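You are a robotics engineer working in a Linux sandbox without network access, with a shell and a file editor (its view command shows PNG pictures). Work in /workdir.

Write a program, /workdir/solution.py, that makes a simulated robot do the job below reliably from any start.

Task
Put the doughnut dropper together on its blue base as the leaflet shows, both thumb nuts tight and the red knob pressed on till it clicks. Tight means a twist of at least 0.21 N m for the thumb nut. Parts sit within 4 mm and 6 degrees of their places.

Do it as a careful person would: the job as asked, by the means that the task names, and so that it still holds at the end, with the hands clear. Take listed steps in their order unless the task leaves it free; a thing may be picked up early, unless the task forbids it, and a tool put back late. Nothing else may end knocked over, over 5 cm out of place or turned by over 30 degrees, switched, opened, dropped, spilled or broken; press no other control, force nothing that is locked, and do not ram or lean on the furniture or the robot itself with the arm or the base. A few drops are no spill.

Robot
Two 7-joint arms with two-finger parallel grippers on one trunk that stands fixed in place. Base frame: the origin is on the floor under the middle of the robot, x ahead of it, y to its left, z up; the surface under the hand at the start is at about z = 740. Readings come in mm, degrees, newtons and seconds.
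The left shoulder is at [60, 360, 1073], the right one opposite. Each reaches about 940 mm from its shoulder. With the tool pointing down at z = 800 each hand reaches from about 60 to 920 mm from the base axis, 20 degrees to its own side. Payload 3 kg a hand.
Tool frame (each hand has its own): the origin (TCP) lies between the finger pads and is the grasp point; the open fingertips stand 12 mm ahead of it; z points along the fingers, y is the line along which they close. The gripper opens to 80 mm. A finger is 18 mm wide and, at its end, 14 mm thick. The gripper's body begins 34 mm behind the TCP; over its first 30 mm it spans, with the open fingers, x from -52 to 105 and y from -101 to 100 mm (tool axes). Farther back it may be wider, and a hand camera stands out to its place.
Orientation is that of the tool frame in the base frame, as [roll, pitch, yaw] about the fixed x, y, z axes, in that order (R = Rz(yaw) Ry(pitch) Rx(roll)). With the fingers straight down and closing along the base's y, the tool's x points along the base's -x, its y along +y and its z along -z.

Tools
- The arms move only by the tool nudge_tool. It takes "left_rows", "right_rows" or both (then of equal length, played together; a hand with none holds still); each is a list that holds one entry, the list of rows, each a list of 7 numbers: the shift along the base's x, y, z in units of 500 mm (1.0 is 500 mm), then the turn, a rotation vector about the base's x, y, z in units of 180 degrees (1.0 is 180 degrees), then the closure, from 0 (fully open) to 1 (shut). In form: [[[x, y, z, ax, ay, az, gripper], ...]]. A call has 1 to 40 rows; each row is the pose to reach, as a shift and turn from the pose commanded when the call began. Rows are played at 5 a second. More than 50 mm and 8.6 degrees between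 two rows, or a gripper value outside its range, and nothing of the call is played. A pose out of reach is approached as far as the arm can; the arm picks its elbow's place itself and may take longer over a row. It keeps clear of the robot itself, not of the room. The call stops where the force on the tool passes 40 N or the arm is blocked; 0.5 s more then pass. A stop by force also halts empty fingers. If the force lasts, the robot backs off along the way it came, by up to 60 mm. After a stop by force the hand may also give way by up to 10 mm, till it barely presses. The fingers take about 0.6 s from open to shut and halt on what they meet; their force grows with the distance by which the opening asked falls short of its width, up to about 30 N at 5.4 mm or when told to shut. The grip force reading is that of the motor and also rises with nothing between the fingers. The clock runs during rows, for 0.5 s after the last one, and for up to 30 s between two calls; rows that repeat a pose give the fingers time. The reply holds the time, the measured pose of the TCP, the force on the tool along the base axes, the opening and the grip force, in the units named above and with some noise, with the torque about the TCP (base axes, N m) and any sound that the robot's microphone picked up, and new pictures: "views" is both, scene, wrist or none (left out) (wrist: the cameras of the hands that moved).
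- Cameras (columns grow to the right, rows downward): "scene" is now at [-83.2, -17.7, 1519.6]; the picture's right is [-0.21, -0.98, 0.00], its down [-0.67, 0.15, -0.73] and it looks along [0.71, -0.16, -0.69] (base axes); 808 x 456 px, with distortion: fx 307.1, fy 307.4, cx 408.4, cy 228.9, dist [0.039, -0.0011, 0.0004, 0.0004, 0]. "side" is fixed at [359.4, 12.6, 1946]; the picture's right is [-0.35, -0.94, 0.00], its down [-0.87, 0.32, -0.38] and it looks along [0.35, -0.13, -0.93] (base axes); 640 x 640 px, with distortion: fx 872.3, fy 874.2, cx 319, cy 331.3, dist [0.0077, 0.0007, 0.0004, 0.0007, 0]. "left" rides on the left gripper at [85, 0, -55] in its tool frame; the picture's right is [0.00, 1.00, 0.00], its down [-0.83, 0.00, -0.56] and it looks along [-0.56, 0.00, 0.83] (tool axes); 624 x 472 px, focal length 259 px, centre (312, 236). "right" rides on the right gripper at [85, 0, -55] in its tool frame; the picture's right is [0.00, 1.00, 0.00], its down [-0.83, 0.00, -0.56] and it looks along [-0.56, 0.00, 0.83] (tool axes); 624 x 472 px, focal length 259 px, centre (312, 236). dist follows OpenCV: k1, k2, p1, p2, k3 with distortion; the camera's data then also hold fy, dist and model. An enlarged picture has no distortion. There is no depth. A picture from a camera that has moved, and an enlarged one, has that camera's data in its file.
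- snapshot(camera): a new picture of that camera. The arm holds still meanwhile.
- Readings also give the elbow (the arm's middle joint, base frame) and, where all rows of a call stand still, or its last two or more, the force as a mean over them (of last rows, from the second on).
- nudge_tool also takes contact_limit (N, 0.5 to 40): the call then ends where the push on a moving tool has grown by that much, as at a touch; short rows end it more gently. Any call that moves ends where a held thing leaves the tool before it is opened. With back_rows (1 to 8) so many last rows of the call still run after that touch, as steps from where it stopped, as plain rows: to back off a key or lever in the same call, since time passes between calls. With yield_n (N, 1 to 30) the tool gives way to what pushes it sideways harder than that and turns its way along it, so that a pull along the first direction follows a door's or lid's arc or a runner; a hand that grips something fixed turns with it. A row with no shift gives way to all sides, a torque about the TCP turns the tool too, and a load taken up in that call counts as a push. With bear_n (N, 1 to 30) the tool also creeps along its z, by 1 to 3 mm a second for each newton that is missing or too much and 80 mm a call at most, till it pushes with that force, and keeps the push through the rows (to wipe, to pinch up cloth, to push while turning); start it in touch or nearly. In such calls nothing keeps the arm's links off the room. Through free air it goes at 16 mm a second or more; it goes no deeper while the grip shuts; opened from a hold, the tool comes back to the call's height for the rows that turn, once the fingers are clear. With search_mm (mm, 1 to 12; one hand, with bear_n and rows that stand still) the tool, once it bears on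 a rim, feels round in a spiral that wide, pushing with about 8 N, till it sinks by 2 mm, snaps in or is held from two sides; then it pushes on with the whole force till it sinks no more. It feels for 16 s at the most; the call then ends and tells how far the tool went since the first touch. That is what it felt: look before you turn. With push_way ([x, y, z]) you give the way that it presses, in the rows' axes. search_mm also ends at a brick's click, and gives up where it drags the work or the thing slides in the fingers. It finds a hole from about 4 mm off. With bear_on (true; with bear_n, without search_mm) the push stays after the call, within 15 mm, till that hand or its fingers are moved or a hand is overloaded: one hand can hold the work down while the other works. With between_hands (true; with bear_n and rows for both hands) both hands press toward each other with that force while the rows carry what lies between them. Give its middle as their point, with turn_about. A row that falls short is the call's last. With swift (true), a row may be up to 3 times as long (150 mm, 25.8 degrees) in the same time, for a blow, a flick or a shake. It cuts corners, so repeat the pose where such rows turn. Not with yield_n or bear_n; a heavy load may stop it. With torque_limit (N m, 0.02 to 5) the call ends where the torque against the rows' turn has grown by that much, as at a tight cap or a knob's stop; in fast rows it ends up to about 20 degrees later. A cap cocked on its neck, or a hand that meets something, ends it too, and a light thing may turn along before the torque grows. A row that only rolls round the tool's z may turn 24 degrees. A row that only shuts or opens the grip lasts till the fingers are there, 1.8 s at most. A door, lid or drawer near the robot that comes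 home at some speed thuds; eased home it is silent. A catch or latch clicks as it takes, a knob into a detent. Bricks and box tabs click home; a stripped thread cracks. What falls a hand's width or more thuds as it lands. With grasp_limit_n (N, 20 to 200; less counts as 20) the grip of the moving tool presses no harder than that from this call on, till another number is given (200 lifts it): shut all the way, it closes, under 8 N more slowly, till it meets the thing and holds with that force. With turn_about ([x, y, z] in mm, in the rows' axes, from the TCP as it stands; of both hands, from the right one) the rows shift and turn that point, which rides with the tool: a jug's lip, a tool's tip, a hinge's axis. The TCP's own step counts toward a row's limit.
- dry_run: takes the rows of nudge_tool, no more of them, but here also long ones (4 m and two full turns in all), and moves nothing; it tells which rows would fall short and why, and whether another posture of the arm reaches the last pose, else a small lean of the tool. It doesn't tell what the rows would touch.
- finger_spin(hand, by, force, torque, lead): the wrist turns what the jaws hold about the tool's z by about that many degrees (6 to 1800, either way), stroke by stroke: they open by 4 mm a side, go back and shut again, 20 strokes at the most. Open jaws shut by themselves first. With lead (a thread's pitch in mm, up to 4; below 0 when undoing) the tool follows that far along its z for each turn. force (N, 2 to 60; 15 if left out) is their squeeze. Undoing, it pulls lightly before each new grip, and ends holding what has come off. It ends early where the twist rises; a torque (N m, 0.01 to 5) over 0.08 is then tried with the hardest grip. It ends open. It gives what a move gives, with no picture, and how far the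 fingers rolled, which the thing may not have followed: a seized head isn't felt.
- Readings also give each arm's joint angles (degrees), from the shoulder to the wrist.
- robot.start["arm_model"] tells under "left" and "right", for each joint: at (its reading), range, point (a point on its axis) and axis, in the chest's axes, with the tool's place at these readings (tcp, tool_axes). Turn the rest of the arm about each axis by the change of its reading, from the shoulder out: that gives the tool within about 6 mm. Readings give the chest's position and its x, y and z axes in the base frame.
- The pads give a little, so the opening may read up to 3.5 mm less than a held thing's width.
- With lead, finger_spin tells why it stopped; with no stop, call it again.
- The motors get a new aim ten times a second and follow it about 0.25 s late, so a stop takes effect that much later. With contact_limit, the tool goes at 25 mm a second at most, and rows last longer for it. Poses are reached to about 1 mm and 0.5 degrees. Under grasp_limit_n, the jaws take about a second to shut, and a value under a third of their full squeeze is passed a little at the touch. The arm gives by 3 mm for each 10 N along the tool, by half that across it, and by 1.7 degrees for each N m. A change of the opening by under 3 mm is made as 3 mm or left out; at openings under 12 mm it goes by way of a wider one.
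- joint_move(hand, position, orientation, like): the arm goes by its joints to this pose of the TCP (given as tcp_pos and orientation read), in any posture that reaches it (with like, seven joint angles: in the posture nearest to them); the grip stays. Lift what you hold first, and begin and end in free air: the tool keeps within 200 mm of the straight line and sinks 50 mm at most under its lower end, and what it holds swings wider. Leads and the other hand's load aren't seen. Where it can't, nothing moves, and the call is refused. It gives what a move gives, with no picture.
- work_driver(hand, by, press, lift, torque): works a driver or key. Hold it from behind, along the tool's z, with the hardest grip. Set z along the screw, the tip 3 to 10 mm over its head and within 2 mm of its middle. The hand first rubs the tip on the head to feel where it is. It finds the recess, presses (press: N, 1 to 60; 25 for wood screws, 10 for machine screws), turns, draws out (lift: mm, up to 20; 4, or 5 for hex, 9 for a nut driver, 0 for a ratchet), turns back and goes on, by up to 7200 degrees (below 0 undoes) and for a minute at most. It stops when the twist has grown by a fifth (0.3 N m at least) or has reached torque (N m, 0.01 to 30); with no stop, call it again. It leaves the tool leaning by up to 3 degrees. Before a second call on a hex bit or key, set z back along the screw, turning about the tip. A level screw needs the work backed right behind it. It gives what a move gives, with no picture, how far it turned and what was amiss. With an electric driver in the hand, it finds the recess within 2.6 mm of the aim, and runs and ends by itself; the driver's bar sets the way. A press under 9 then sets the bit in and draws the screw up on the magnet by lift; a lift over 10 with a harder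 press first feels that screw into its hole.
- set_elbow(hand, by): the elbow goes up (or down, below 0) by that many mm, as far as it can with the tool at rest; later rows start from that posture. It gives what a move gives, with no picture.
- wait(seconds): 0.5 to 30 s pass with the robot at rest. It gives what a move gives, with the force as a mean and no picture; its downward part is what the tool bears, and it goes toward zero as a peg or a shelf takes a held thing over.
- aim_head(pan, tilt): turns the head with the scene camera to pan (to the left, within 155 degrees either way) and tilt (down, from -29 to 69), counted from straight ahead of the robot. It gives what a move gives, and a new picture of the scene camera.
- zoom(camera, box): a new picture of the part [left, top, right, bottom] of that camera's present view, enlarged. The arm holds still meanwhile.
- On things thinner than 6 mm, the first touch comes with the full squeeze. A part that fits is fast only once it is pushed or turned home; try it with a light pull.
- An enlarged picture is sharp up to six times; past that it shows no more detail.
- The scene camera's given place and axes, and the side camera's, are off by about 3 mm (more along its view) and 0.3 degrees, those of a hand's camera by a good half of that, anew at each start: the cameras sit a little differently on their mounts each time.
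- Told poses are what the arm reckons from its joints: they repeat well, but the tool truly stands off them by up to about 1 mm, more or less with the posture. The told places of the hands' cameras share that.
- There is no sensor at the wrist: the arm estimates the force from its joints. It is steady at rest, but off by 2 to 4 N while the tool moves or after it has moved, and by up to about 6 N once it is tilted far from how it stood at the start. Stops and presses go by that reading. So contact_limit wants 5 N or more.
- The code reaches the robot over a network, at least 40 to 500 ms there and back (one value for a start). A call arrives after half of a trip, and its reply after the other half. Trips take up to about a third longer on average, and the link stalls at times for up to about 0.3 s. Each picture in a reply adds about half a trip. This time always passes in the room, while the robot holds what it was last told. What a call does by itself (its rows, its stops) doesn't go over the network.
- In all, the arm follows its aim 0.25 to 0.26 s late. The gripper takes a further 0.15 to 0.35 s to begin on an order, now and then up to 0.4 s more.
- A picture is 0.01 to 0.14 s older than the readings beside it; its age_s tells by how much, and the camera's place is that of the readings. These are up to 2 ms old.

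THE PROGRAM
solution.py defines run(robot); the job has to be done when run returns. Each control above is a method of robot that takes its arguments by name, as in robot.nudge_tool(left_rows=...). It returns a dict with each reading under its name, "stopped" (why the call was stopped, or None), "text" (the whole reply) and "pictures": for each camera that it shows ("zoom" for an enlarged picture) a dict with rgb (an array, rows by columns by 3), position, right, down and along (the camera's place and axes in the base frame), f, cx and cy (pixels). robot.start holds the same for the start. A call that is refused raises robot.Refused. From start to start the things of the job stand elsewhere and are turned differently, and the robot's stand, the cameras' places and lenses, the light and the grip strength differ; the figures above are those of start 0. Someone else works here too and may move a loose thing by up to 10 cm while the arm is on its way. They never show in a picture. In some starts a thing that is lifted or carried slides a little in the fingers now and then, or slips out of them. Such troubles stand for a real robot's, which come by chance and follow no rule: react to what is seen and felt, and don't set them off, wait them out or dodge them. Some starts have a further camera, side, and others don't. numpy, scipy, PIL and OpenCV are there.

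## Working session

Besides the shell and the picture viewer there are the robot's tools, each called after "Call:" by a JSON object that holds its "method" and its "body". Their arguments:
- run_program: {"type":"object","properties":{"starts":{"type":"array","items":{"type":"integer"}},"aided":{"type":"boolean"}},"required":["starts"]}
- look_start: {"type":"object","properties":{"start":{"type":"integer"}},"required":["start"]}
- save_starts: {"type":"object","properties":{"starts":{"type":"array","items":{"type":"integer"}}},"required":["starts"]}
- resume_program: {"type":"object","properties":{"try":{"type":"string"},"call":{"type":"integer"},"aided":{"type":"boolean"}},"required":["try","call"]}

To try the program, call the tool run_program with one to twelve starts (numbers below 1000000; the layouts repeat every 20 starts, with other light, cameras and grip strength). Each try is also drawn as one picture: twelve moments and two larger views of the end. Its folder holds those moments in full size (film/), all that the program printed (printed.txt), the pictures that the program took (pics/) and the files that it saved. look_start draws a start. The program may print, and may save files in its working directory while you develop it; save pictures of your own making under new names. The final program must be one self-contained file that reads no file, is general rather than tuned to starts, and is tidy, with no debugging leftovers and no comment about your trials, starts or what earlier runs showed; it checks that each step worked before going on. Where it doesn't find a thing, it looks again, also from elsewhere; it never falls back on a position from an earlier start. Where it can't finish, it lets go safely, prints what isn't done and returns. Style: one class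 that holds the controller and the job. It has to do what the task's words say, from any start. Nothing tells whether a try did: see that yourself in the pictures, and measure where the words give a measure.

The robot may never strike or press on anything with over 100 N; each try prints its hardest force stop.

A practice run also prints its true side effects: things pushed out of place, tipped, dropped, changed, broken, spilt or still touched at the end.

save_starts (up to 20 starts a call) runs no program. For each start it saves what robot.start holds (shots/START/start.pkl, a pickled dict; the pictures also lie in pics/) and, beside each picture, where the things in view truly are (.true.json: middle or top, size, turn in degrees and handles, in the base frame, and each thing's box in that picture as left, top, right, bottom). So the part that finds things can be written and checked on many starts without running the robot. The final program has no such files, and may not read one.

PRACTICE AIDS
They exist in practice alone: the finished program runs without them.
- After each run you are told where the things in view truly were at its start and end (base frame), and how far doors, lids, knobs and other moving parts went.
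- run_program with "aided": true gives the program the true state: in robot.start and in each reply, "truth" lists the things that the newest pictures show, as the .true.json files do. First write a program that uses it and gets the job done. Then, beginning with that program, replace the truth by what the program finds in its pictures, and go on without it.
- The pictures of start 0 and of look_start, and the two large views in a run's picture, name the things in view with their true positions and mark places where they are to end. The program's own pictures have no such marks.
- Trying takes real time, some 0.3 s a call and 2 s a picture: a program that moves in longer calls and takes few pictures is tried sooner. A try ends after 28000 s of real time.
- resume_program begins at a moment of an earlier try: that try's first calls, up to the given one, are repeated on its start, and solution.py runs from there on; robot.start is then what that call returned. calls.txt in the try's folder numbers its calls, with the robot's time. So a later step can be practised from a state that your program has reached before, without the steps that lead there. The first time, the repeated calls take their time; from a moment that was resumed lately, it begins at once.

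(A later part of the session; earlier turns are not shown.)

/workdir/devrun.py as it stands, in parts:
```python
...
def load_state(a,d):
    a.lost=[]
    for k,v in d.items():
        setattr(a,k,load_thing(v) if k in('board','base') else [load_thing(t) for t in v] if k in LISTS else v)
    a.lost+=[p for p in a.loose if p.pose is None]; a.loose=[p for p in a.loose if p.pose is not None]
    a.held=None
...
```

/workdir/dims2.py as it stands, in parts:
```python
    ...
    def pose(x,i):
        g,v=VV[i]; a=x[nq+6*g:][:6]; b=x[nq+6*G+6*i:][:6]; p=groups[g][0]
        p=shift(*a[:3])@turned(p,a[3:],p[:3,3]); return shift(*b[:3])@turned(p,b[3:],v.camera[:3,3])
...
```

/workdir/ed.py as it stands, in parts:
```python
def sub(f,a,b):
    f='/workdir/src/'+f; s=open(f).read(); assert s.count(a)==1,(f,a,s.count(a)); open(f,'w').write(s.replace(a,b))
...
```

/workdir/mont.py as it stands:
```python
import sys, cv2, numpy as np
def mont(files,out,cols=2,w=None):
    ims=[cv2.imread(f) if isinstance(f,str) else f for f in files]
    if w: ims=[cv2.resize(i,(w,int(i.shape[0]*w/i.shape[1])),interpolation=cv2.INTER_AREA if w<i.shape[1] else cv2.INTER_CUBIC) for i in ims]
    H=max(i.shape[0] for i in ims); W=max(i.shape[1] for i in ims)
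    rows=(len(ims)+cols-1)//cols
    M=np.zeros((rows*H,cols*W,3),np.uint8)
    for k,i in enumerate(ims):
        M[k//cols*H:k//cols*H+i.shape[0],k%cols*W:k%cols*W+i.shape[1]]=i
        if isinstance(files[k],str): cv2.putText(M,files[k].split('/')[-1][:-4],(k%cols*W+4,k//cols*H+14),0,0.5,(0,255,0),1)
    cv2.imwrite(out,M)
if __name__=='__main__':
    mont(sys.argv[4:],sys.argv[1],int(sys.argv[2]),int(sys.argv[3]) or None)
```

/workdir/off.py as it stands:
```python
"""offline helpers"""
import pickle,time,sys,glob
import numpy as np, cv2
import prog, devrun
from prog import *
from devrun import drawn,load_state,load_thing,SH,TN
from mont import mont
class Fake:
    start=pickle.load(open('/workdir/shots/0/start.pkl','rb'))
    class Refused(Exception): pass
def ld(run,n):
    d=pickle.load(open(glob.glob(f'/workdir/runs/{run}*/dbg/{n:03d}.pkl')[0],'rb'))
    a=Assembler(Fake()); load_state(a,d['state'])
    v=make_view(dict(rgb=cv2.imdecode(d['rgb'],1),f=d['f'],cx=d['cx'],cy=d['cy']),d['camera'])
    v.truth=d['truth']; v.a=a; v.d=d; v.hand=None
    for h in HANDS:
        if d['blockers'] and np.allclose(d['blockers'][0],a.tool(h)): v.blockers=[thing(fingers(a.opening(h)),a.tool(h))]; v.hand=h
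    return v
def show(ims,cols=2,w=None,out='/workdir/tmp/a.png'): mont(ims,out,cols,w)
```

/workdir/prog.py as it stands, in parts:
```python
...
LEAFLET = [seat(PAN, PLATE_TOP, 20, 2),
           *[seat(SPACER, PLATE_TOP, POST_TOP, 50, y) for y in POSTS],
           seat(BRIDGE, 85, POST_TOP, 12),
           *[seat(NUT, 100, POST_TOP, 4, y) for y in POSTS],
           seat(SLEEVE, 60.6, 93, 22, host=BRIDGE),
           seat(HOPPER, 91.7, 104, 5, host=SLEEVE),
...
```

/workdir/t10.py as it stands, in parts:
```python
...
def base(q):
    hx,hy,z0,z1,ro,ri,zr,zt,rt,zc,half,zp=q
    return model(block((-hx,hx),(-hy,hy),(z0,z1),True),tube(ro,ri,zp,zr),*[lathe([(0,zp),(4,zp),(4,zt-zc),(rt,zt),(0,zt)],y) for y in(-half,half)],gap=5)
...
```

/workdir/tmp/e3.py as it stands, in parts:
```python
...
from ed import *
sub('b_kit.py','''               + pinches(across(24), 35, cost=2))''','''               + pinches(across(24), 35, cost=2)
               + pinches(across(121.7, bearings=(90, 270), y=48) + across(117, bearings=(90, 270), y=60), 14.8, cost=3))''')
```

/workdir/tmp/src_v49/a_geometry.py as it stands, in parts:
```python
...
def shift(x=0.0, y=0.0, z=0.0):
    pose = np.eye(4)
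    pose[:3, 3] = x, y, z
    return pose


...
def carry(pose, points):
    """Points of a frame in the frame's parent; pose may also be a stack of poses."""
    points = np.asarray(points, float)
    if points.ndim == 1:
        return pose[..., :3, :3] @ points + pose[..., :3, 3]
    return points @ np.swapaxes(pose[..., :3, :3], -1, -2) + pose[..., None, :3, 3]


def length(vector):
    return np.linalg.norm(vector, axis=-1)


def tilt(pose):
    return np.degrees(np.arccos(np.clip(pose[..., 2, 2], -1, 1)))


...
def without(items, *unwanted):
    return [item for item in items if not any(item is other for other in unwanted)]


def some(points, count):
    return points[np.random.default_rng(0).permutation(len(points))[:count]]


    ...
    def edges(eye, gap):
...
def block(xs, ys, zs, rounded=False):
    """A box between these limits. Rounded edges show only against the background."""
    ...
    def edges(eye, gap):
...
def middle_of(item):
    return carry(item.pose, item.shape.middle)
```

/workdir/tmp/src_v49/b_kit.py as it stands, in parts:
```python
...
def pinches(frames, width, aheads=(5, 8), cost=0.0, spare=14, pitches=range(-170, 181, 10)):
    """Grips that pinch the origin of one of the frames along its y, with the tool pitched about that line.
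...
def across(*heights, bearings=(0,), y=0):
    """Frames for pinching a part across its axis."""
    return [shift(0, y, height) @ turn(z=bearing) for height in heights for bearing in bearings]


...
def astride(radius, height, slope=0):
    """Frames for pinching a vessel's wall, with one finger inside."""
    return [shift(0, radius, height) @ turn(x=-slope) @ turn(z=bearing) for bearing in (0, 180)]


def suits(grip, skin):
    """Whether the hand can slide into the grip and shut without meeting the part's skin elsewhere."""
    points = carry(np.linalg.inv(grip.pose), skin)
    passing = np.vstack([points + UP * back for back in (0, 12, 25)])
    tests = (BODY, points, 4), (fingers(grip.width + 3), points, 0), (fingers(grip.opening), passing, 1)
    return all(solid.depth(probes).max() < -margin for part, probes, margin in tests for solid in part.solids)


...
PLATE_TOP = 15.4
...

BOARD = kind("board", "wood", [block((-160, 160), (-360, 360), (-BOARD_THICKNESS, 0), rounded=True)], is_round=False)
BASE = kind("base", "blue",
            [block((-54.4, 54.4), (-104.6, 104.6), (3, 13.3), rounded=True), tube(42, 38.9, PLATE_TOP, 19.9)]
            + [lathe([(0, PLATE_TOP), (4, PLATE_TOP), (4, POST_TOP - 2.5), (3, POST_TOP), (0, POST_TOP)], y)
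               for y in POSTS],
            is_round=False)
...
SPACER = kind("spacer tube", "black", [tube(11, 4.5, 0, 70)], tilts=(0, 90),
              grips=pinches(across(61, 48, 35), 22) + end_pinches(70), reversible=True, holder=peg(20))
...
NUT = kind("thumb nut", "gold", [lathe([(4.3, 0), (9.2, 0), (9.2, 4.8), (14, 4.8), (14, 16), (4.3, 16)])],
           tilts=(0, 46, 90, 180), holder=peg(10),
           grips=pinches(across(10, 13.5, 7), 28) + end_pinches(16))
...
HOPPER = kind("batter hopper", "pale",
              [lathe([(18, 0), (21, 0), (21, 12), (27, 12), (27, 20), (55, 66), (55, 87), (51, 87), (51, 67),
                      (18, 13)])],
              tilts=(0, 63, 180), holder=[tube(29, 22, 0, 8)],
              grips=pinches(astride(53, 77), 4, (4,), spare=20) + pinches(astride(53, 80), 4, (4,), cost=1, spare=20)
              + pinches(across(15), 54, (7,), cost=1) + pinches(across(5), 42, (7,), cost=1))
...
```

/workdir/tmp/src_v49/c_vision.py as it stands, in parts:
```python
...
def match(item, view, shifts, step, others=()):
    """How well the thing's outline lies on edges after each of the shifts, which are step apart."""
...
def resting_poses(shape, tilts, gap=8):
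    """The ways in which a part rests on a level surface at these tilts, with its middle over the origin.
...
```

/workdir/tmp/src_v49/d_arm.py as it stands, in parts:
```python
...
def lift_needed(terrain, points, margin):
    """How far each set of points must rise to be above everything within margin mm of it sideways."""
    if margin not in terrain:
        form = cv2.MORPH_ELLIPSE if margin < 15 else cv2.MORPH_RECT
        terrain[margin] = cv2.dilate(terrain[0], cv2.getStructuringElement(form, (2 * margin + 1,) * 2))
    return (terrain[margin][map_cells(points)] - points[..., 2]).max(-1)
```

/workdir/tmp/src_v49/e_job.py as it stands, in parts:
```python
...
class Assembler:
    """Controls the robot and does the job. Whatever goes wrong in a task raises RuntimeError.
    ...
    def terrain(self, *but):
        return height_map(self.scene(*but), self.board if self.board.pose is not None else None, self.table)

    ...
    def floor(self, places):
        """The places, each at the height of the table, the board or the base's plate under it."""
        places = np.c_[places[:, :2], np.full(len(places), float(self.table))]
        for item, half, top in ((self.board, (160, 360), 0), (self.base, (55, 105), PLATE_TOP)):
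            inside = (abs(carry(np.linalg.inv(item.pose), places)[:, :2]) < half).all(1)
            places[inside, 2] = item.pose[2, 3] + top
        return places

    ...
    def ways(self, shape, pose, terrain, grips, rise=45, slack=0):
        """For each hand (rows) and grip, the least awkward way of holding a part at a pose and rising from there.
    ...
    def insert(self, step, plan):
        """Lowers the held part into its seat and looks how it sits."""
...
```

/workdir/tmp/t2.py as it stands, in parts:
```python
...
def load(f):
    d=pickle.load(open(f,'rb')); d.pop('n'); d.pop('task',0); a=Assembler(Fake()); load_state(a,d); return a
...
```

```bash
cd /workdir; grep -A60 CRASH runs/049_start147/out.txt | grep -v "devrun\|try: r=o\|\^\^" | tail -24 | cut -c1-160; sed -n 150,276p src/c_vision.py
```

```text
[341] CRASH Traceback (most recent call last):
    else: a.run()
  File "/workdir/prog.py", line 1781, in run
    while tasks and self.persist(*tasks[0]):
  File "/workdir/prog.py", line 1773, in persist
    task()
  File "/workdir/prog.py", line 1635, in build
    self.mount(step)
  File "/workdir/prog.py", line 1670, in mount
    self.insert(step, plan)
  File "/workdir/prog.py", line 1589, in insert
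    self.line_up(step)
  File "/workdir/prog.py", line 1578, in line_up
    self.follow_held()
  File "/workdir/prog.py", line 1307, in follow_held
    poses = track(part, [view], self.scene(), shifts, step, turns, pivot)
  File "/workdir/prog.py", line 592, in track
    scores = np.mean([match(trial, view, shifts, step, [*others, *view.blockers]) for view in views], 0)
  File "/workdir/prog.py", line 509, in match
    points, ways = outline(item, view, others, count=180, margin=abs(shifts).max() / pixel)
  File "/workdir/prog.py", line 440, in outline
    line, way = (np.vstack(column) for column in zip(*solid.edges(carry(np.linalg.inv(piece.pose), eye), gap)))
ValueError: not enough values to unpack (expected 2, got 0)



def edge_offsets(view, pixels, normals, reach):
    """How far along its normal the edge near each pixel lies, and how clear it is, from 0 to 1."""
    steps = spread(reach + 1.5, 0.5)
    line = pixels[:, None] + normals[:, None] * steps[:, None]
    sideways = normals[:, None, ::-1] * [-1.5, 1.5]
    profile = sum(sample(view.tone, line + k * sideways) for k in (-1, 0, 1)) / 3
    slope = length(profile[:, 2:] - profile[:, :-2])
    before, here, after = slope[:, :-2], slope[:, 1:-1], slope[:, 2:]
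    clarity = np.clip((here / view.grain - 1.5) / 3, 0, 1) * (here >= before) * (here >= after)
    clarity = clarity * sample(view.unexplained, line[:, 2:-2])
    steps = steps[2:-2]
    best = np.arange(len(pixels)), np.argmax(clarity * np.sqrt(here) * np.exp(-1.5 * (steps / reach) ** 2), 1)
    bend = np.minimum(before[best] - 2 * here[best] + after[best], -1e-6)
    return steps[best[1]] + np.clip(0.25 * (before[best] - after[best]) / bend, -0.5, 0.5), clarity[best]


def fit(item, views, others, freedom, reach=1.5, axes=np.eye(3), pivot=None):
    """Moves the thing's outline onto the edges of the views, which lie up to reach mm from it.

    freedom tells how far it may plausibly shift along the axes and turn about them at the pivot.
    Returns the pose and its support: the share of the visible outline that lies on an edge then."""
    pivot = middle_of(item) if pivot is None else pivot
    change, pose = np.zeros(6), item.pose
    for share in (1, 0.6, 0.35, 0.2, 0):
        seen, hits = [], []
        for view in views:
            points, ways = outline(moved(item, pose), view, [*others, *view.blockers])
            if len(points) >= 12:
                pixels, normals = project(view, points), image_normals(view, points, ways)
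                pixel = pixel_size(view, points.mean(0))
                near = max(1.0, 0.5 / pixel)
                span = max(2 * near, share * reach / pixel)
                offsets, clarity = edge_offsets(view, pixels, normals, span)
                targets = pixels + normals * offsets[:, None]
                seen.append((view, carry(np.linalg.inv(pose), points), targets, normals, clarity, span / 3))
                hits.extend(clarity * (abs(offsets) < near))
        if not seen:
            return item.pose, 0.0
        for _ in range(4 if share else 0):
            matrix = np.diag(1 / np.maximum(freedom, 1e-3) ** 2)
            pull = -matrix @ change
            for view, own_points, targets, normals, clarity, scale in seen:
                points = carry(pose, own_points)
                local = in_camera(view, points)
                misses = ((targets - project(view, points)) * normals).sum(1)
                slopes = np.c_[normals, -(normals * local[:, :2]).sum(1) / local[:, 2]] * view.f / local[:, 2:]
                slopes = slopes @ view.camera[:3, :3].T
                rows = np.c_[slopes @ axes, np.radians(np.cross(points - pivot, slopes)) @ axes]
                weights = clarity / (scale ** 2 + misses ** 2) / 10
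                matrix = matrix + rows.T @ (rows * weights[:, None])
                pull = pull + rows.T @ (weights * misses)
            change = change + np.linalg.solve(matrix, pull)
            pose = shift(*axes @ change[:3]) @ turned(item.pose, axes @ change[3:], pivot)
    in_the_open = sum(len(outline(moved(item, pose), view, view.blockers)[0]) for view in views)
    return pose, float(sum(hits) / max(len(hits), in_the_open / 2))


def best_fit(item, poses, views, others, freedom, **options):
    """The best of the fits that begin at each of the poses."""
    fits = [fit(moved(item, pose), views, others, freedom, **options) for pose in poses]
    return max(fits, key=lambda result: result[1], default=(item.pose, 0.0))


def ranked(scored):
    return [entry for _, entry in sorted(scored, key=lambda pair: -pair[0])]


def track(item, views, others, shifts, step, turns=((0, 0, 0),), pivot=None):
    """Poses near that of a thing, the likeliest first: each of the turns with its best shift."""
    pivot, turns = middle_of(item) if pivot is None else pivot, np.array(turns, float)
    shift_costs, turn_costs = (0.03 * length(changes) / (length(changes).max() + 1) for changes in (shifts, turns))
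    found = []
    for vector, cost in zip(turns, turn_costs):
        trial = moved(item, turned(item.pose, vector, pivot))
        scores = np.mean([match(trial, view, shifts, step, [*others, *view.blockers]) for view in views], 0)
        scores -= shift_costs
        found.append((scores.max() - cost, shift(*shifts[scores.argmax()]) @ trial.pose))
    return ranked(found)


def explain(view, items, others):
    """The view without the edges that these things account for."""
    unexplained = view.unexplained.copy()
    for item in items:
        rest = without(others, item)
        pose, support = fit(item, [view], rest, [1.5] * 3 + [0.3] * 3, reach=3)
        points = outline(moved(item, pose) if support > 0.3 else item, view, [*rest, *view.blockers], count=4000)[0]
        width = int(2.5 + 0.6 / pixel_size(view, middle_of(item)))
        for pixel in project(view, points).astype(int).tolist():
            cv2.circle(unexplained, pixel, width, 0, -1)
    return Record(**{**vars(view), "maps": {}, "unexplained": unexplained})


def resting_poses(shape, tilts, gap=8):
    """The ways in which a part rests on a level surface at these tilts, with its middle over the origin.

    From one heading to the next, its ends move by about gap mm."""
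    poses = []
    for angle in tilts:
        lying = turn(y=angle) @ shift(*-shape.middle)
        lying = shift(z=-carry(lying, shape.skin)[:, 2].min()) @ lying
        arc = 360 if angle % 180 and not shape.reversible else 180
        count = 1 if shape.is_round and not angle % 180 else int(np.radians(arc) * max(shape.radius, 30) / gap) + 1
        poses += [turn(z=heading) @ lying for heading in (np.arange(count) - count // 2) * arc / count]
    return poses


def search(item, view, places, step, poses):
    """The likeliest poses of a thing that rests in one of the given ways at one of the places."""
    if not len(places):
        return []
    found = []
    tile = 0.2 * length(places.mean(0) - view.camera[:3, 3])
    tiles = np.unique(np.floor(places[:, :2] / tile), axis=0, return_inverse=True)[1].ravel()
    for index in range(tiles.max() + 1):
        centre = places[tiles == index].mean(0)
        shifts = places[tiles == index] - centre
        for pose in poses:
            trial = moved(item, shift(*centre) @ pose)
            colours = colour_share(trial, view, shifts)
            likely = np.flatnonzero(colours > 0.15)
            if len(likely):
                scores = match(trial, view, shifts[likely], step) + 0.15 * np.minimum(colours[likely], 0.7)
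                found.append((scores.max(), shift(*shifts[likely[scores.argmax()]]) @ trial.pose))
    return ranked(found)
```

```bash
cd /workdir; sed -n 100,207p src/a_geometry.py; sed -n 1,149p src/c_vision.py; tail -32 runs/049_start147/out.txt | head -0; grep -E "^\[3(3[0-9]|4[01])\]" runs/049_start147/out.txt | tr -s ' ' | cut -c1-170 | head -30
```

```text
    cell, low = 0.2, np.array([0, corners[:, 1].min() - 3])
    columns, rows = ((corners.max(0) + 3 - low) / cell).astype(int)
    mask = np.zeros((rows, columns), np.uint8)
    cv2.fillPoly(mask, [np.round((corners - low) / cell).astype(np.int32)], 1)
    table = cell * (cv2.distanceTransform(mask, cv2.DIST_L2, 3) - cv2.distanceTransform(1 - mask, cv2.DIST_L2, 3))

    def ring(radius, height, angles):
        return axis + np.stack(np.broadcast_arrays(radius * np.cos(angles), radius * np.sin(angles), height), -1)

    def around(radius, gap):
        return np.linspace(0, 2 * np.pi, max(12, int(2 * np.pi * radius / gap)), endpoint=False)

    def depth(points):
        column = np.hypot(points[..., 0], points[..., 1] - y) / cell + 0.5
        row = (points[..., 2] - low[1]) / cell + 0.5
        return table[np.clip(row, 0, rows - 1).astype(int), np.minimum(column, columns - 1).astype(int)]

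    def edges(eye, gap):
        eye = eye - axis
        distance, bearing = np.hypot(*eye[:2]) + 1e-6, np.arctan2(eye[1], eye[0])
        lines = []
        for corner, side, normal, before in zip(corners, sides, normals, np.roll(normals, 1, 0)):
            if corner[0] > 0:
                angles = around(corner[0], gap)
                sight = np.c_[distance * np.cos(angles - bearing), np.full(len(angles), eye[2])] - corner
                facing = (sight @ normal > 0).astype(int) + (sight @ before > 0)
                angles = angles[(facing == 1) | ((facing == 2) & (normal @ before < 0.87))]
                lines.append((ring(*corner, angles), ring(1, 0, angles + np.pi / 2) - axis))
            if normal[0] > 0.1:
                cosine = (normal @ corner - normal[1] * eye[2]) / (normal[0] * distance)
                if abs(cosine) < 1:
                    along = spaced(corner, corner + side, gap)
                    for angle in bearing + np.arccos(cosine) * np.array([-1, 1]):
                        way = (ring(*side, angle) - axis) / length(side)
                        lines.append((ring(*along.T, angle), np.tile(way, (len(along), 1))))
        return lines

    def skin(gap):
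        places = np.vstack([corners] + [spaced(c, c + s, gap) for c, s in zip(corners, sides)])
        return np.vstack([ring(r, z, around(r, gap)) for r, z in places if r > 0])

    return Record(depth=depth, edges=edges, skin=skin)


def block(xs, ys, zs, rounded=False):
    """A box between these limits. Rounded edges show only against the background."""
    low, high = np.sort(np.array([xs, ys, zs], float)).T
    middle, half = (low + high) / 2, (high - low) / 2

    def depth(points):
        return (half - abs(points - middle)).min(-1)

    def edges(eye, gap):
        lines = []
        for way in np.eye(3):
            for signs in lattice([-1, 1], [-1, 1]):
                signs = np.insert(signs, way.argmax(), 0)
                if 0 < (signs * (eye - middle) > half).sum() < 3 - rounded:
                    points = spaced(middle + half * (signs - way), middle + half * (signs + way), gap)
                    lines.append((points, np.tile(way, (len(points), 1))))
        return lines

    def skin(gap):
        points = lattice(*[np.linspace(a, b, int(np.ceil((b - a) / gap)) + 1) for a, b in zip(low, high)])
        return points[depth(points) < 1e-6]

    return Record(depth=depth, edges=edges, skin=skin)


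def tube(outer, inner, low, high):
    return lathe([(inner, low), (outer, low), (outer, high), (inner, high)])


def wires(ends):
    """Bare straight edges, each given by its two ends."""
    def edges(_eye, gap):
        lines = [(spaced(a, b, gap), np.subtract(b, a) / length(np.subtract(b, a))) for a, b in ends]
        return [(points, np.tile(way, (len(points), 1))) for points, way in lines]

    return Record(depth=lambda points: np.full(points.shape[:-1], -9.0), edges=edges,
                  skin=lambda gap: np.vstack([spaced(a, b, gap) for a, b in ends]))


def model(*solids, gap=1.5, **traits):
    """Solids joined into one shape, with its middle and the radius of the ball that holds it."""
    skin = np.vstack([solid.skin(gap) for solid in solids])
    middle = (skin.min(0) + skin.max(0)) / 2
    return Record(solids=solids, skin=skin, dots=some(skin, 600), middle=middle, radius=length(skin - middle).max(),
                  **traits)


def thing(shape, pose, riders=()):
    """A shape at a pose. Its riders are things whose poses count from its own."""
    return Record(shape=shape, pose=pose, riders=list(riders))


def moved(item, pose):
    return thing(item.shape, pose, item.riders)


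def pieces(items):
    """The things and their riders, each at its pose in the room."""
    return [piece for item in items
            for piece in [item] + [thing(rider.shape, item.pose @ rider.pose) for rider in item.riders]]


def middle_of(item):
    return carry(item.pose, item.shape.middle)


# --------------------------------------------------------------------------------------- vision
# A view is a picture with its camera's pose (x right, y down, z along the view) and the things
# that moved with the camera and block a part of it: the fingers and what they hold.

def camera_pose(picture):
    pose = shift(*picture["position"])
    pose[:3, :3] = np.transpose([picture["right"], picture["down"], picture["along"]])
    return pose


def make_view(picture, camera, blockers=()):
    rgb = picture["rgb"].astype(np.float32)
    tone = cv2.GaussianBlur(np.sqrt(255 * rgb), (0, 0), 0.8)
    dx, dy = (cv2.Sobel(tone, cv2.CV_32F, *order) / 8 for order in ((1, 0), (0, 1)))
    tensor = [(a * b).sum(2) for a, b in ((dx, dx), (dx, dy), (dy, dy))]
    grain = max(0.6, float(np.sqrt(np.median(tensor[0] + tensor[2]))))
    return Record(rgb=rgb, tone=tone, tensor=tensor, grain=grain, maps={}, unexplained=np.ones_like(tensor[0]),
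                  camera=camera, blockers=list(blockers), f=picture["f"],
                  centre=np.array([picture["cx"], picture["cy"]]), size=np.array(rgb.shape[1::-1]))


def in_camera(view, points):
    return (points - view.camera[:3, 3]) @ view.camera[:3, :3]


def project(view, points):
    local = in_camera(view, points)
    return view.f * local[..., :2] / np.maximum(local[..., 2:], 1) + view.centre


def pixel_size(view, point):
    return max(in_camera(view, point)[2], 30) / view.f


def sample(image, pixels):
    return cv2.remap(image, (pixels - 0.5).astype(np.float32), None, cv2.INTER_LINEAR, borderMode=cv2.BORDER_REPLICATE)


def in_picture(view, points, margin=-4):
    pixels = project(view, points)
    return ((pixels > -margin) & (pixels < view.size + margin)).all(-1)


def hidden(points, eye, items):
    """Which of the points the things hide from the eye."""
    result = np.zeros(len(points), bool)
    ranges = length(eye - points)
    rays = (eye - points) / ranges[:, None]
    for item in pieces(items):
        offset = middle_of(item) - points
        nearest = (offset * rays).sum(1)
        chord = np.sqrt(np.maximum(item.shape.radius ** 2 - length(offset) ** 2 + nearest ** 2, 0))
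        start, end = np.maximum(nearest - chord, 0.8), np.minimum(nearest + chord, ranges)
        index = np.flatnonzero((end > start) & ~result)
        if len(index):
            steps = np.linspace(start[index], end[index], int(np.clip(item.shape.radius, 10, 90)), axis=1)
            inverse = np.linalg.inv(item.pose)
            starts, ways = carry(inverse, points[index]), rays[index] @ inverse[:3, :3].T
            probes = starts[:, None] + steps[..., None] * ways[:, None]
            for solid in item.shape.solids:
                result[index] |= (solid.depth(probes) > 0.3).any(1)
    return result


def outline(item, view, others=(), count=400, margin=-4):
    """Points in the room on those edges of the thing that the view should show, and the edges' directions."""
    eye = view.camera[:3, 3]
    gap = 2 * pixel_size(view, middle_of(item))
    points, ways = [], []
    for piece in pieces([item]):
        for solid in piece.shape.solids:
            line, way = (np.vstack(column) for column in zip(*solid.edges(carry(np.linalg.inv(piece.pose), eye), gap)))
            keep = in_picture(view, carry(piece.pose, line), margin)
            for other in piece.shape.solids:
                if other is not solid:
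                    keep &= other.depth(line) < -0.4
            points.append(carry(piece.pose, line[keep]))
            ways.append(way[keep] @ piece.pose[:3, :3].T)
    stride = 1 + sum(map(len, points)) // count
    points, ways = np.vstack(points)[::stride], np.vstack(ways)[::stride]
    keep = ~hidden(points, eye, [item, *others])
    return points[keep], ways[keep]


def image_normals(view, points, ways):
    tangents = project(view, points + 0.1 * ways) - project(view, points)
    return tangents[:, ::-1] * [-1, 1] / (length(tangents)[:, None] + 1e-9)


def edge_maps(view, slack):
    """For eight directions, one map under the other: is there a sharp edge within slack pixels?"""
    slack = int(np.clip(round(slack), 0, 12))
    if slack not in view.maps:
        xx, xy, yy = view.tensor
        strength = [np.sqrt(np.maximum(xx * np.cos(a) ** 2 + xy * np.sin(2 * a) + yy * np.sin(a) ** 2, 0))
                    for a in np.arange(8, dtype=np.float32) * np.float32(np.pi / 8)]
        disc = cv2.getStructuringElement(cv2.MORPH_ELLIPSE, (2 * slack + 1,) * 2)
        maps = []
        for k in range(8):
            edge = np.maximum(strength[k] - 1.5 * strength[k - 4] - view.grain, 0) / (strength[k] + 3 * view.grain)
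            edge = cv2.GaussianBlur(cv2.dilate(edge * view.unexplained, disc), (0, 0), 0.3 + slack / 3)
            maps.append(edge - 0.6 * cv2.blur(edge, (8 * slack + 15,) * 2))
        view.maps[slack] = np.vstack(maps).astype(np.float32)
    return view.maps[slack]


def colour_map(view, colour):
    """How well each pixel has the colour, from 0 to 1."""
    if colour not in view.maps:
        red, green, blue = np.moveaxis(np.log(cv2.GaussianBlur(view.rgb, (0, 0), 1.2) + 6), 2, 0)
        likeness = {"blue": (blue - red) / 0.2,
                    "red": (red - green - 0.55) / 0.25,
                    "gold": np.minimum(green - blue - 0.55, 0.75 - red + green) / 0.2,
                    "black": (np.median(red) - red - 0.6) / 0.4,
                    "wood": (red - blue - 0.4) / 0.15,
                    "pale": np.minimum(0.62 - red + blue, 0.2 + red - blue) / 0.2}[colour]
        view.maps[colour] = np.clip(likeness, 0, 1).astype(np.float32)
    return view.maps[colour]


def look_up(image, view, points, shifts, layers=0):
    """The image's values at the points after each of the shifts, and which of them lie in the picture."""
    local, steps = np.float32(in_camera(view, points).T), np.float32(shifts @ view.camera[:3, :3]).T
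    x, y, z = (step[:, None] + place for step, place in zip(steps, local))
    scale = np.float32(view.f) / np.maximum(z, 1)
    (left, top), (width, height) = np.float32(view.centre - 0.5), view.size.tolist()
    x, y = x * scale + left, y * scale + top
    inside = (x > 1) & (x < width - 2) & (y > 1) & (y < height - 2)
    return cv2.remap(image, x, y + np.float32(layers * height), cv2.INTER_LINEAR) * inside, inside.sum(1)


def colour_share(item, view, shifts):
    """How much of the thing has its own colour after each of the shifts."""
    values, counts = look_up(colour_map(view, item.shape.colour), view, carry(item.pose, item.shape.dots[:40]), shifts)
    return values.sum(1) / np.maximum(counts, 20)


def match(item, view, shifts, step, others=()):
    """How well the thing's outline lies on edges after each of the shifts, which are step apart."""
    pixel = pixel_size(view, middle_of(item))
    points, ways = outline(item, view, others, count=180, margin=abs(shifts).max() / pixel)
    if len(points) < 10:
        return np.zeros(len(shifts))
    normals = image_normals(view, points, ways)
    directions = np.round(np.arctan2(normals[:, 1], normals[:, 0]) * 8 / np.pi) % 8
    values, counts = look_up(edge_maps(view, 0.5 * step / pixel), view, points, shifts, directions)
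    return values.sum(1) / np.maximum(counts, 0.6 * counts.max() + 1)
[330] fit bridge plate [330] sup 0.84 [ 776.9 -128.3 906.7] tilt 8.8 d [-0.3 0.3 5.6] err [-0.1 -0.3 -0.3] ttilt 9
[330] -> held change [-1.1 0.2 -5.6] [-1.2 8.7 0.3]
[331] . nudge_tool r 5 t 751.3 [773.9 -83.1 883.4] o 27.4 F [1.1, 1.2, -0.4] q [ -5 52 31 78 -3 46 -77] elb [ 356 -344 1210] 
[332] . nudge_tool r 3 t 752.7 [774.3 -82.3 882.7] o 27.4 F [-0.5, -0.2, -1.6] q [ -4 52 31 78 -3 46 -76] elb [ 356 -341 1210] 
[333] . nudge_tool r 3 t 754.1 [773. -83.1 883.3] o 27.4 F [-1.6, 0.9, -1.1] q [ -5 52 31 79 -3 46 -76] elb [ 355 -342 1211] 
[334] . nudge_tool r 7 {'contact_limit': 7} t 756.0 [773.8 -82.2 865. ] o 27.4 F [-1.0, 1.0, -2.8] q [ -4 54 30 78 -4 45 -77] elb [ 360 -341 1201] stopped in row 6 (right
[335] . nudge_tool r 4 {'contact_limit': 7} t 757.8 [773.3 -83.2 855.9] o 27.4 F [-0.1, -0.1, 0.0] q [ -4 55 30 78 -4 44 -76] elb [ 361 -341 1198] stopped in row 4 (right
[336] . nudge_tool r 2 {'contact_limit': 7} t 759.2 [773.6 -83. 855.7] o 27.4 F [-0.3, 0.2, -0.2] q [ -4 55 30 79 -4 43 -76] elb [ 361 -341 1198] stopped in row 2 (right 
[337] . nudge_tool r 6 t 761.1 [773.6 -82.5 913.6] o 27.4 F [-0.4, 0.7, -0.2] q [ -5 50 32 78 -3 49 -76] elb [ 349 -343 1224] 
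[338] . nudge_tool r 6 t 763.1 [728.1 -84.3 911.6] o 27.4 F [-0.5, 0.8, -0.1] q [ -9 42 34 93 -1 42 -76] elb [ 327 -355 1261] 
[339] fit base [339] sup 0.58 [ 782.4 -128.7 809. ] tilt 0.0 d [ 5.6 0.4 -0. ] err [7.4 0.3 2. ] ttilt 0
[340] . nudge_tool r 6 t 765.8 [773.8 -81.8 913.7] o 27.4 F [-0.5, 0.9, 1.5] q [ -5 50 32 78 -3 49 -76] elb [ 349 -343 1224] 
[340] follow_held (real 1382s)
[341] CRASH Traceback (most recent call last):
```

```bash
cd /workdir; ls runs/049_start1{45,50,52}/dbg/*.st | tr '\n' ' '; python3 - <<'E'
import sys; sys.path.insert(0,'/workdir')
from off import *
def last(run,lo,hi): return [f for f in sorted(glob.glob(f'runs/{run}/dbg/*.jpg')) if lo<=int(f[-7:-4])<=hi]
import re
def at(run):
    n=[int(re.match(r'\[(\d+)',l)[1]) for l in open(f'runs/{run}/out.txt') if '-> inspect True' in l][-1]
    return last(run,n-25,n)[-2:]
fs=at('049_start145')+at('049_start150')+at('049_start152'); print(fs)
show([cv2.imread(f) for f in fs],2,520)
E
```

```text
runs/049_start145/dbg/state000.st runs/049_start145/dbg/state025.st runs/049_start145/dbg/state055.st runs/049_start145/dbg/state087.st runs/049_start145/dbg/state104.st runs/049_start145/dbg/state128.st runs/049_start145/dbg/state143.st runs/049_start145/dbg/state157.st runs/049_start145/dbg/state161.st runs/049_start145/dbg/state175.st runs/049_start145/dbg/state185.st runs/049_start145/dbg/state199.st runs/049_start145/dbg/state209.st runs/049_start145/dbg/state223.st runs/049_start145/dbg/state233.st runs/049_start145/dbg/state242.st runs/049_start145/dbg/state266.st runs/049_start145/dbg/state267.st runs/049_start150/dbg/state000.st runs/049_start150/dbg/state022.st runs/049_start150/dbg/state058.st runs/049_start150/dbg/state090.st runs/049_start150/dbg/state116.st runs/049_start150/dbg/state152.st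 runs/049_start150/dbg/state178.st runs/049_start150/dbg/state211.st runs/049_start150/dbg/state230.st runs/049_start150/dbg/state241.st runs/049_start150/dbg/state259.st runs/049_start150/dbg/state268.st runs/049_start150/dbg/state286.st runs/049_start150/dbg/state297.st runs/049_start150/dbg/state308.st runs/049_start150/dbg/state309.st runs/049_start150/dbg/state337.st runs/049_start150/dbg/state341.st runs/049_start150/dbg/state352.st runs/049_start150/dbg/state359.st runs/049_start150/dbg/state367.st runs/049_start150/dbg/state374.st runs/049_start150/dbg/state382.st runs/049_start150/dbg/state389.st runs/049_start150/dbg/state397.st runs/049_start150/dbg/state404.st runs/049_start150/dbg/state415.st runs/049_start150/dbg/state422.st runs/049_start150/dbg/state430.st runs/049_start150/dbg/state434.st runs/049_start150/dbg/state445.st runs/049_start152/dbg/state000.st runs/049_start152/dbg/state023.st runs/049_start152/dbg/state060.st runs/049_start152/dbg/state090.st runs/049_start152/dbg/state109.st runs/049_start152/dbg/state118.st runs/049_start152/dbg/state151.st runs/049_start152/dbg/state172.st runs/049_start152/dbg/state195.st runs/049_start152/dbg/state286.st runs/049_start152/dbg/state322.st runs/049_start152/dbg/state346.st runs/049_start152/dbg/state373.st runs/049_start152/dbg/state392.st runs/049_start152/dbg/state427.st runs/049_start152/dbg/state431.st runs/049_start152/dbg/state439.st runs/049_start152/dbg/state443.st runs/049_start152/dbg/state451.st runs/049_start152/dbg/state455.st runs/049_start152/dbg/state463.st runs/049_start152/dbg/state467.st runs/049_start152/dbg/state475.st runs/049_start152/dbg/state479.st runs/049_start152/dbg/state487.st runs/049_start152/dbg/state491.st runs/049_start152/dbg/state499.st ['runs/049_start145/dbg/237.jpg',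 'runs/049_start145/dbg/242.jpg', 'runs/049_start150/dbg/438.jpg', 'runs/049_start150/dbg/445.jpg', 'runs/049_start152/dbg/495.jpg', 'runs/049_start152/dbg/499.jpg']
```

View /workdir/tmp/a.png

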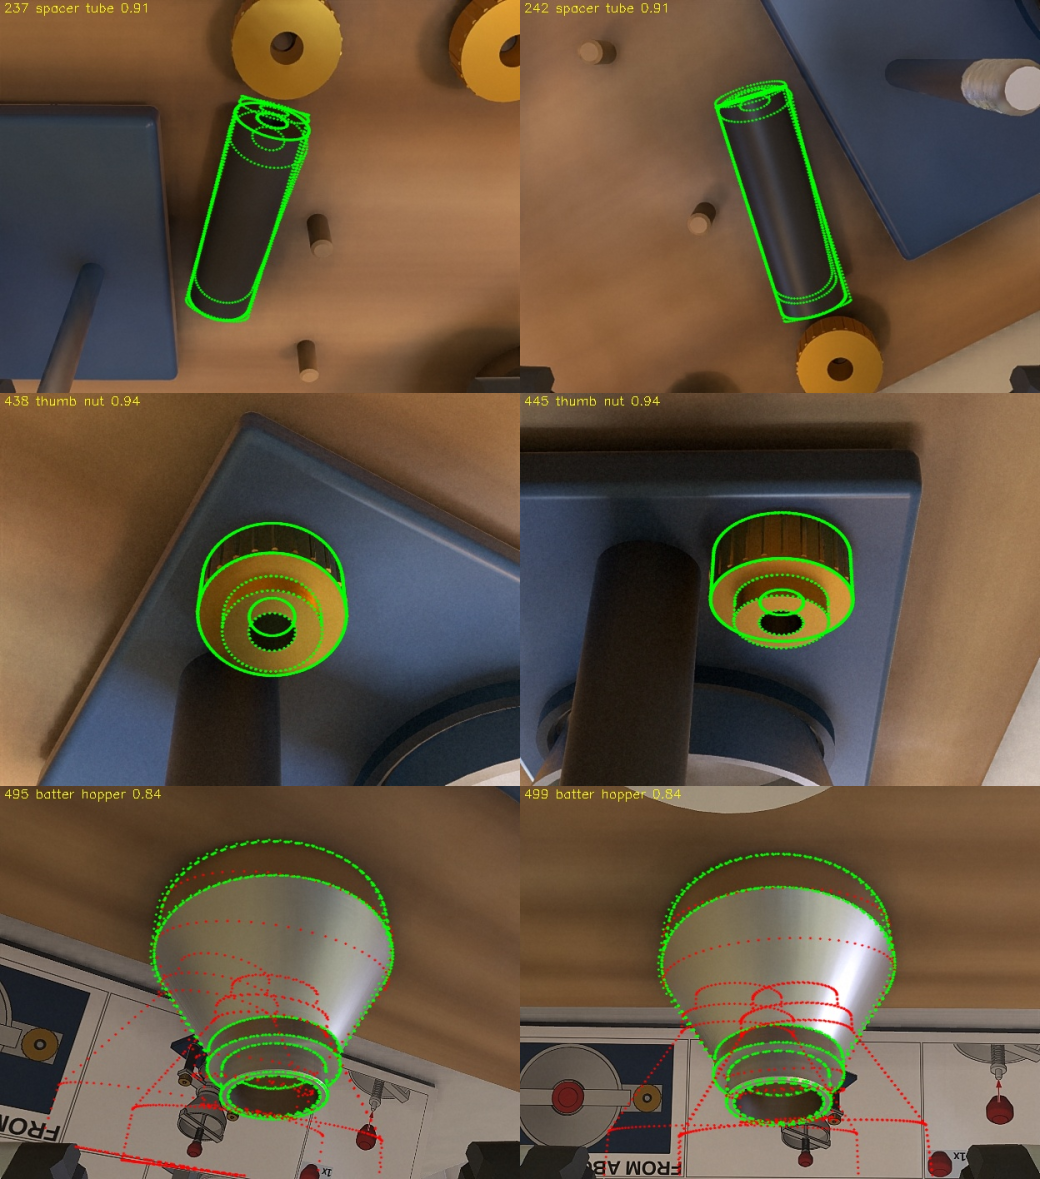

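```bash
cd /workdir; python3 - <<'E'
from ed import *
sub('a_geometry.py','''    def edges(eye, gap):
        lines = []
        for way in np.eye(3):''','''    def edges(eye, gap):
        lines = [np.zeros((2, 0, 3))]
        for way in np.eye(3):''')
sub('b_kit.py','''            is_round=False)
PAN = ''','''            is_round=False)
BASE.skin = np.vstack([BASE.skin, block((-53, 53), (-103, 103), (13.3, PLATE_TOP)).skin(1.5)])   # the plate's top
PAN = ''')
E
bash build.sh; cat > tmp/t11.py <<'E'
import sys; sys.path.insert(0,'/workdir')
from off import *
np.set_printoptions(precision=1,suppress=True,linewidth=200)
def state(f,shape):
    d=pickle.load(open(f,'rb')); d.pop('n'); d.pop('task')
    a=Assembler(Fake()); load_state(a,d)
    return a,min([p for p in a.loose if p.shape is shape],key=lambda p:length(middle_of(p)-a.base.pose[:3,3]))
def test(a,part,sets):
    skin=some(part.shape.skin,2000); print(part.shape.name,middle_of(part),tilt(part.pose))
    near=sorted(without(a.loose,part),key=lambda o:length(middle_of(o)-middle_of(part)))[:1]
    for k,g in sets.items():
        g=[x for x in g if suits(x,skin)]
        out=[]
        for rem in ([],near,[a.base]):
            w=a.ways(part.shape,part.pose,a.terrain(part,*rem),g); out.append(((w.costs<np.inf).sum(1),round(w.costs.min(),1)))
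        print('  ',k,len(g),*out)
a,p=state('runs/049_start145/dbg/state223.st',SPACER)
test(a,p,{'now':SPACER.grips,'narrow':pinches(across(61,48,35),22,(8,),spare=7),'65':pinches(across(65),22,(8,),spare=14),'65n':pinches(across(65),22,(8,10),spare=7)})
a,p=state('runs/049_start150/dbg/state211.st',NUT)
test(a,p,{'now':NUT.grips,'narrow':pinches(across(10,7),28,(8,),spare=7)})
a,p=state('runs/049_start150/dbg/state445.st',NUT)
test(a,p,{'now':NUT.grips,'narrow':pinches(across(10,7),28,(8,),spare=7)})
a,p=state('runs/049_start152/dbg/state499.st',HOPPER)
test(a,p,{'now':HOPPER.grips,'sp':pinches(across(5,3),42,(7,9)),'sh':pinches(across(15,13),54,(7,9)),'ast':pinches(astride(19.5,5),3,(8,),spare=12)})
E
python3 tmp/t11.py
```

```text
spacer tube [758.3  10.6 763.3] 90.40972292324716
   now 166 (array([0, 0]), np.float64(inf)) (array([0, 0]), np.float64(inf)) (array([57, 36]), np.float64(0.0))
   narrow 90 (array([9, 6]), np.float64(4.9)) (array([9, 6]), np.float64(4.9)) (array([25, 14]), np.float64(0.0))
   65 26 (array([0, 0]), np.float64(inf)) (array([0, 0]), np.float64(inf)) (array([11,  8]), np.float64(0.0))
   65n 53 (array([18, 12]), np.float64(1.0)) (array([18, 12]), np.float64(1.0)) (array([25, 16]), np.float64(0.0))
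thumb nut [ 733.7 -209.8  775.3] 179.54910783110478
   now 220 (array([2, 0]), np.float64(8.3)) (array([2, 0]), np.float64(8.3)) (array([64, 23]), np.float64(0.0))
   narrow 72 (array([2, 0]), np.float64(8.3)) (array([2, 0]), np.float64(8.3)) (array([22,  9]), np.float64(0.0))
thumb nut [ 733.6 -209.9  774.9] 179.72077713390811
   now 220 (array([0, 0]), np.float64(inf)) (array([0, 0]), np.float64(inf)) (array([61, 22]), np.float64(0.0))
   narrow 72 (array([0, 0]), np.float64(inf)) (array([0, 0]), np.float64(inf)) (array([22,  8]), np.float64(0.0))
batter hopper [ 932.1 -117.8  795.3] 179.93941419055025
   now 47 (array([0, 0]), np.float64(inf)) (array([0, 0]), np.float64(inf)) (array([0, 0]), np.float64(inf))
   sp 36 (array([5, 0]), np.float64(3.4)) (array([5, 0]), np.float64(3.4)) (array([10,  0]), np.float64(3.3))
   sh 58 (array([2, 0]), np.float64(4.1)) (array([2, 0]), np.float64(4.1)) (array([7, 0]), np.float64(3.4))Traceback (most recent call last):
  File "/workdir/tmp/t11.py", line 24, in <module>
    test(a,p,{'now':HOPPER.grips,'sp':pinches(across(5,3),42,(7,9)),'sh':pinches(across(15,13),54,(7,9)),'ast':pinches(astride(19.5,5),3,(8,),spare=12)})
    ~~~~^^^^^^^^^^^^^^^^^^^^^^^^^^^^^^^^^^^^^^^^^^^^^^^^^^^^^^^^^^^^^^^^^^^^^^^^^^^^^^^^^^^^^^^^^^^^^^^^^^^^^^^^^^^^^^^^^^^^^^^^^^^^^^^^^^^^^^^^^^^^^^^^^
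  File "/workdir/tmp/t11.py", line 15, in test
    w=a.ways(part.shape,part.pose,a.terrain(part,*rem),g); out.append(((w.costs<np.inf).sum(1),round(w.costs.min(),1)))
  File "/workdir/prog.py", line 1355, in ways
    tools = parts @ np.array([grip.pose for grip in grips])[:, None]
            ~~~~~~^~~~~~~~~~~~~~~~~~~~~~~~~~~~~~~~~~~~~~~~~~~~~~~~~~
ValueError: matmul: Input operand 1 has a mismatch in its core dimension 0, with gufunc signature (n?,k),(k,m?)->(n?,m?) (size 0 is different from 4)
```

```bash
cd /workdir; cat > tmp/t12.py <<'E'
import sys; sys.path.insert(0,'/workdir')
from off import *
np.set_printoptions(precision=1,suppress=True,linewidth=200)
states={}
for f in sorted(glob.glob('runs/049_start153/dbg/*.st')):
    d=pickle.load(open(f,'rb')); d.pop('n'); d.pop('task')
    a=Assembler(Fake()); load_state(a,d)
    if a.base.pose is not None: states.setdefault(len(a.base.riders),a)
extra={2:{'65,61n8':pinches(across(65,61),22,(8,),spare=7),'65n':pinches(across(65),22,(8,),spare=7),'65n10':pinches(across(65),22,(10,),spare=7)},
5:{'6,14/9':pinches(across(6,14),28,(9,),spare=8),'6,10,14/10':pinches(across(6,10,14),28,(10,),spare=8)},
6:{'38,41/9':pinches(across(41,34),59,(9.5,),spare=8),'low':pinches(across(3,18),50,(9,),spare=8)},
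7:{'sp':pinches(across(3),42,(9,),spare=14)}}
for k in map(int,sys.argv[1:]):
    a=states[k]; shape=LEAFLET[k].shape; part=[p for p in a.loose if p.shape is shape][0]
    ter=a.terrain(part); skin=some(shape.skin,2000)
    sets={n:[x for x in g if suits(x,skin)] for n,g in extra[k].items()}
    rests=resting_poses(shape,shape.tilts,20); rng=np.random.default_rng(1); n=0; bad=[]
    byt={}
    for r in rests: byt.setdefault(round(tilt(r)),[]).append(r)
    while n<60:
        R=130 if k<7 else 200
        p=a.floor(carry(a.base.pose,[[rng.uniform(-R,R),rng.uniform(-170,170),0]]))[0]
        c=list(byt.values())[rng.integers(len(byt))]
        pose=shift(*p)@c[rng.integers(len(c))]
        if lift_needed(ter,carry(pose,shape.skin),1)>2: continue
        n+=1
        if a.ways(shape,pose,ter,shape.grips).costs.min()<np.inf: continue
        bad.append(0); print('  ',(carry(pose,shape.middle)-a.base.pose[:3,3]).round(),round(tilt(pose)),{n_:float(round(a.ways(shape,pose,ter,g).costs.min(),1)) for n_,g in sets.items()})
    print(shape.name,len(bad),'of',n)
E
(timeout 280 python3 tmp/t12.py 2 6 > tmp/o1.txt 2>&1 &  OMP_NUM_THREADS=1 timeout 280 python3 tmp/t12.py 5 7 > tmp/o2.txt 2>&1; wait); cat tmp/o1.txt tmp/o2.txt
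```

```text
   [120.  76.  11.] 90 {'65,61n8': inf, '65n': inf, '65n10': inf}
   [92. 31. 11.] 90 {'65,61n8': inf, '65n': inf, '65n10': inf}
   [ 98. -10.  11.] 90 {'65,61n8': inf, '65n': inf, '65n10': inf}
   [109. 111.  11.] 90 {'65,61n8': inf, '65n': inf, '65n10': inf}
   [ 89. -38.  11.] 90 {'65,61n8': inf, '65n': inf, '65n10': inf}
   [94. 79. 11.] 90 {'65,61n8': inf, '65n': inf, '65n10': inf}
   [ 90. 149.  11.] 90 {'65,61n8': inf, '65n': inf, '65n10': inf}
   [108.  58.  11.] 90 {'65,61n8': inf, '65n': inf, '65n10': inf}
   [  86. -110.   11.] 90 {'65,61n8': inf, '65n': inf, '65n10': inf}
   [110.  56.  11.] 90 {'65,61n8': inf, '65n': inf, '65n10': inf}
   [ 124. -103.   11.] 90 {'65,61n8': inf, '65n': inf, '65n10': inf}
spacer tube 11 of 60
   [121.  75.  22.] 180 {'38,41/9': inf, 'low': inf}
   [122.   4.  22.] 0 {'38,41/9': inf, 'low': inf}
   [84. 61. 22.] 0 {'38,41/9': inf, 'low': inf}
   [ 96. 127.  22.] 180 {'38,41/9': inf, 'low': inf}
   [102. -28.  28.] 82 {'38,41/9': inf, 'low': inf}
   [ 87. 130.  22.] 0 {'38,41/9': inf, 'low': inf}
   [96. 44. 22.] 0 {'38,41/9': inf, 'low': inf}
   [95. 78. 22.] 0 {'38,41/9': inf, 'low': inf}
   [121. 153.  22.] 0 {'38,41/9': inf, 'low': inf}
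   [122.  85.  22.] 0 {'38,41/9': inf, 'low': inf}
   [109.  57.  22.] 180 {'38,41/9': inf, 'low': inf}
   [ 40. 151.  22.] 0 {'38,41/9': inf, 'low': inf}
   [85. 83. 22.] 0 {'38,41/9': inf, 'low': inf}
   [107.   4.  22.] 180 {'38,41/9': inf, 'low': inf}
   [ 87. 105.  22.] 0 {'38,41/9': inf, 'low': inf}
   [111.  54.  28.] 82 {'38,41/9': inf, 'low': inf}
   [ 81. -12.  28.] 82 {'38,41/9': inf, 'low': inf}
   [122.  88.  28.] 82 {'38,41/9': inf, 'low': inf}
   [107. 136.  22.] 180 {'38,41/9': inf, 'low': inf}
   [101. -29.  28.] 82 {'38,41/9': inf, 'low': inf}
forming sleeve 20 of 60
   [116. -65.   8.] 0 {'6,14/9': inf, '6,10,14/10': inf}
   [ 75. -67.   8.] 0 {'6,14/9': inf, '6,10,14/10': inf}
   [120.  76.   8.] 180 {'6,14/9': inf, '6,10,14/10': inf}
   [122.   5.  12.] 46 {'6,14/9': inf, '6,10,14/10': inf}
   [33. 94. 28.] 46 {'6,14/9': inf, '6,10,14/10': inf}
   [ -11. -149.   12.] 46 {'6,14/9': inf, '6,10,14/10': inf}
   [92. 31.  8.] 180 {'6,14/9': inf, '6,10,14/10': inf}
   [88.  3. 12.] 46 {'6,14/9': inf, '6,10,14/10': inf}
   [48. 97. 23.] 180 {'6,14/9': inf, '6,10,14/10': inf}
   [ 98. -10.  14.] 90 {'6,14/9': inf, '6,10,14/10': inf}
   [ 87. -75.  12.] 46 {'6,14/9': inf, '6,10,14/10': inf}
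   [ 37. 104.  23.] 180 {'6,14/9': inf, '6,10,14/10': inf}
   [102. -27.  14.] 90 {'6,14/9': inf, '6,10,14/10': inf}
   [ 86. 131.   8.] 0 {'6,14/9': inf, '6,10,14/10': inf}
   [89. 77. 14.] 90 {'6,14/9': inf, '6,10,14/10': inf}
   [123.  93.  14.] 90 {'6,14/9': inf, '6,10,14/10': inf}
   [109.  64.  12.] 46 {'6,14/9': inf, '6,10,14/10': inf}
   [33. 66. 29.] 90 {'6,14/9': inf, '6,10,14/10': inf}
   [-50. -35.  29.] 90 {'6,14/9': inf, '6,10,14/10': 7.0}
   [-36.  48.  29.] 90 {'6,14/9': inf, '6,10,14/10': inf}
   [80. 44. 14.] 90 {'6,14/9': inf, '6,10,14/10': inf}
   [94. 79.  8.] 0 {'6,14/9': inf, '6,10,14/10': inf}
   [77. 58. 14.] 90 {'6,14/9': inf, '6,10,14/10': inf}
   [121.  86.   8.] 180 {'6,14/9': inf, '6,10,14/10': inf}
   [ 97. -28.  12.] 46 {'6,14/9': inf, '6,10,14/10': inf}
thumb nut 25 of 60
   [185.  76.  44.] 180 {'sp': inf}
   [188.   5.  44.] 0 {'sp': inf}
   [ 114. -105.   39.] 63 {'sp': inf}
   [145. 127.  44.] 180 {'sp': inf}
   [158. -27.  39.] 63 {'sp': inf}
   [123.  44.  39.] 63 {'sp': inf}
   [184. 154.  44.] 0 {'sp': inf}
   [186.  85.  44.] 0 {'sp': inf}
   [166.  57.  44.] 180 {'sp': inf}
   [ 101. -148.   39.] 63 {'sp': inf}
   [ 134. -152.   39.] 63 {'sp': inf}
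   [165.   4.  44.] 180 {'sp': inf}
batter hopper 12 of 60
```

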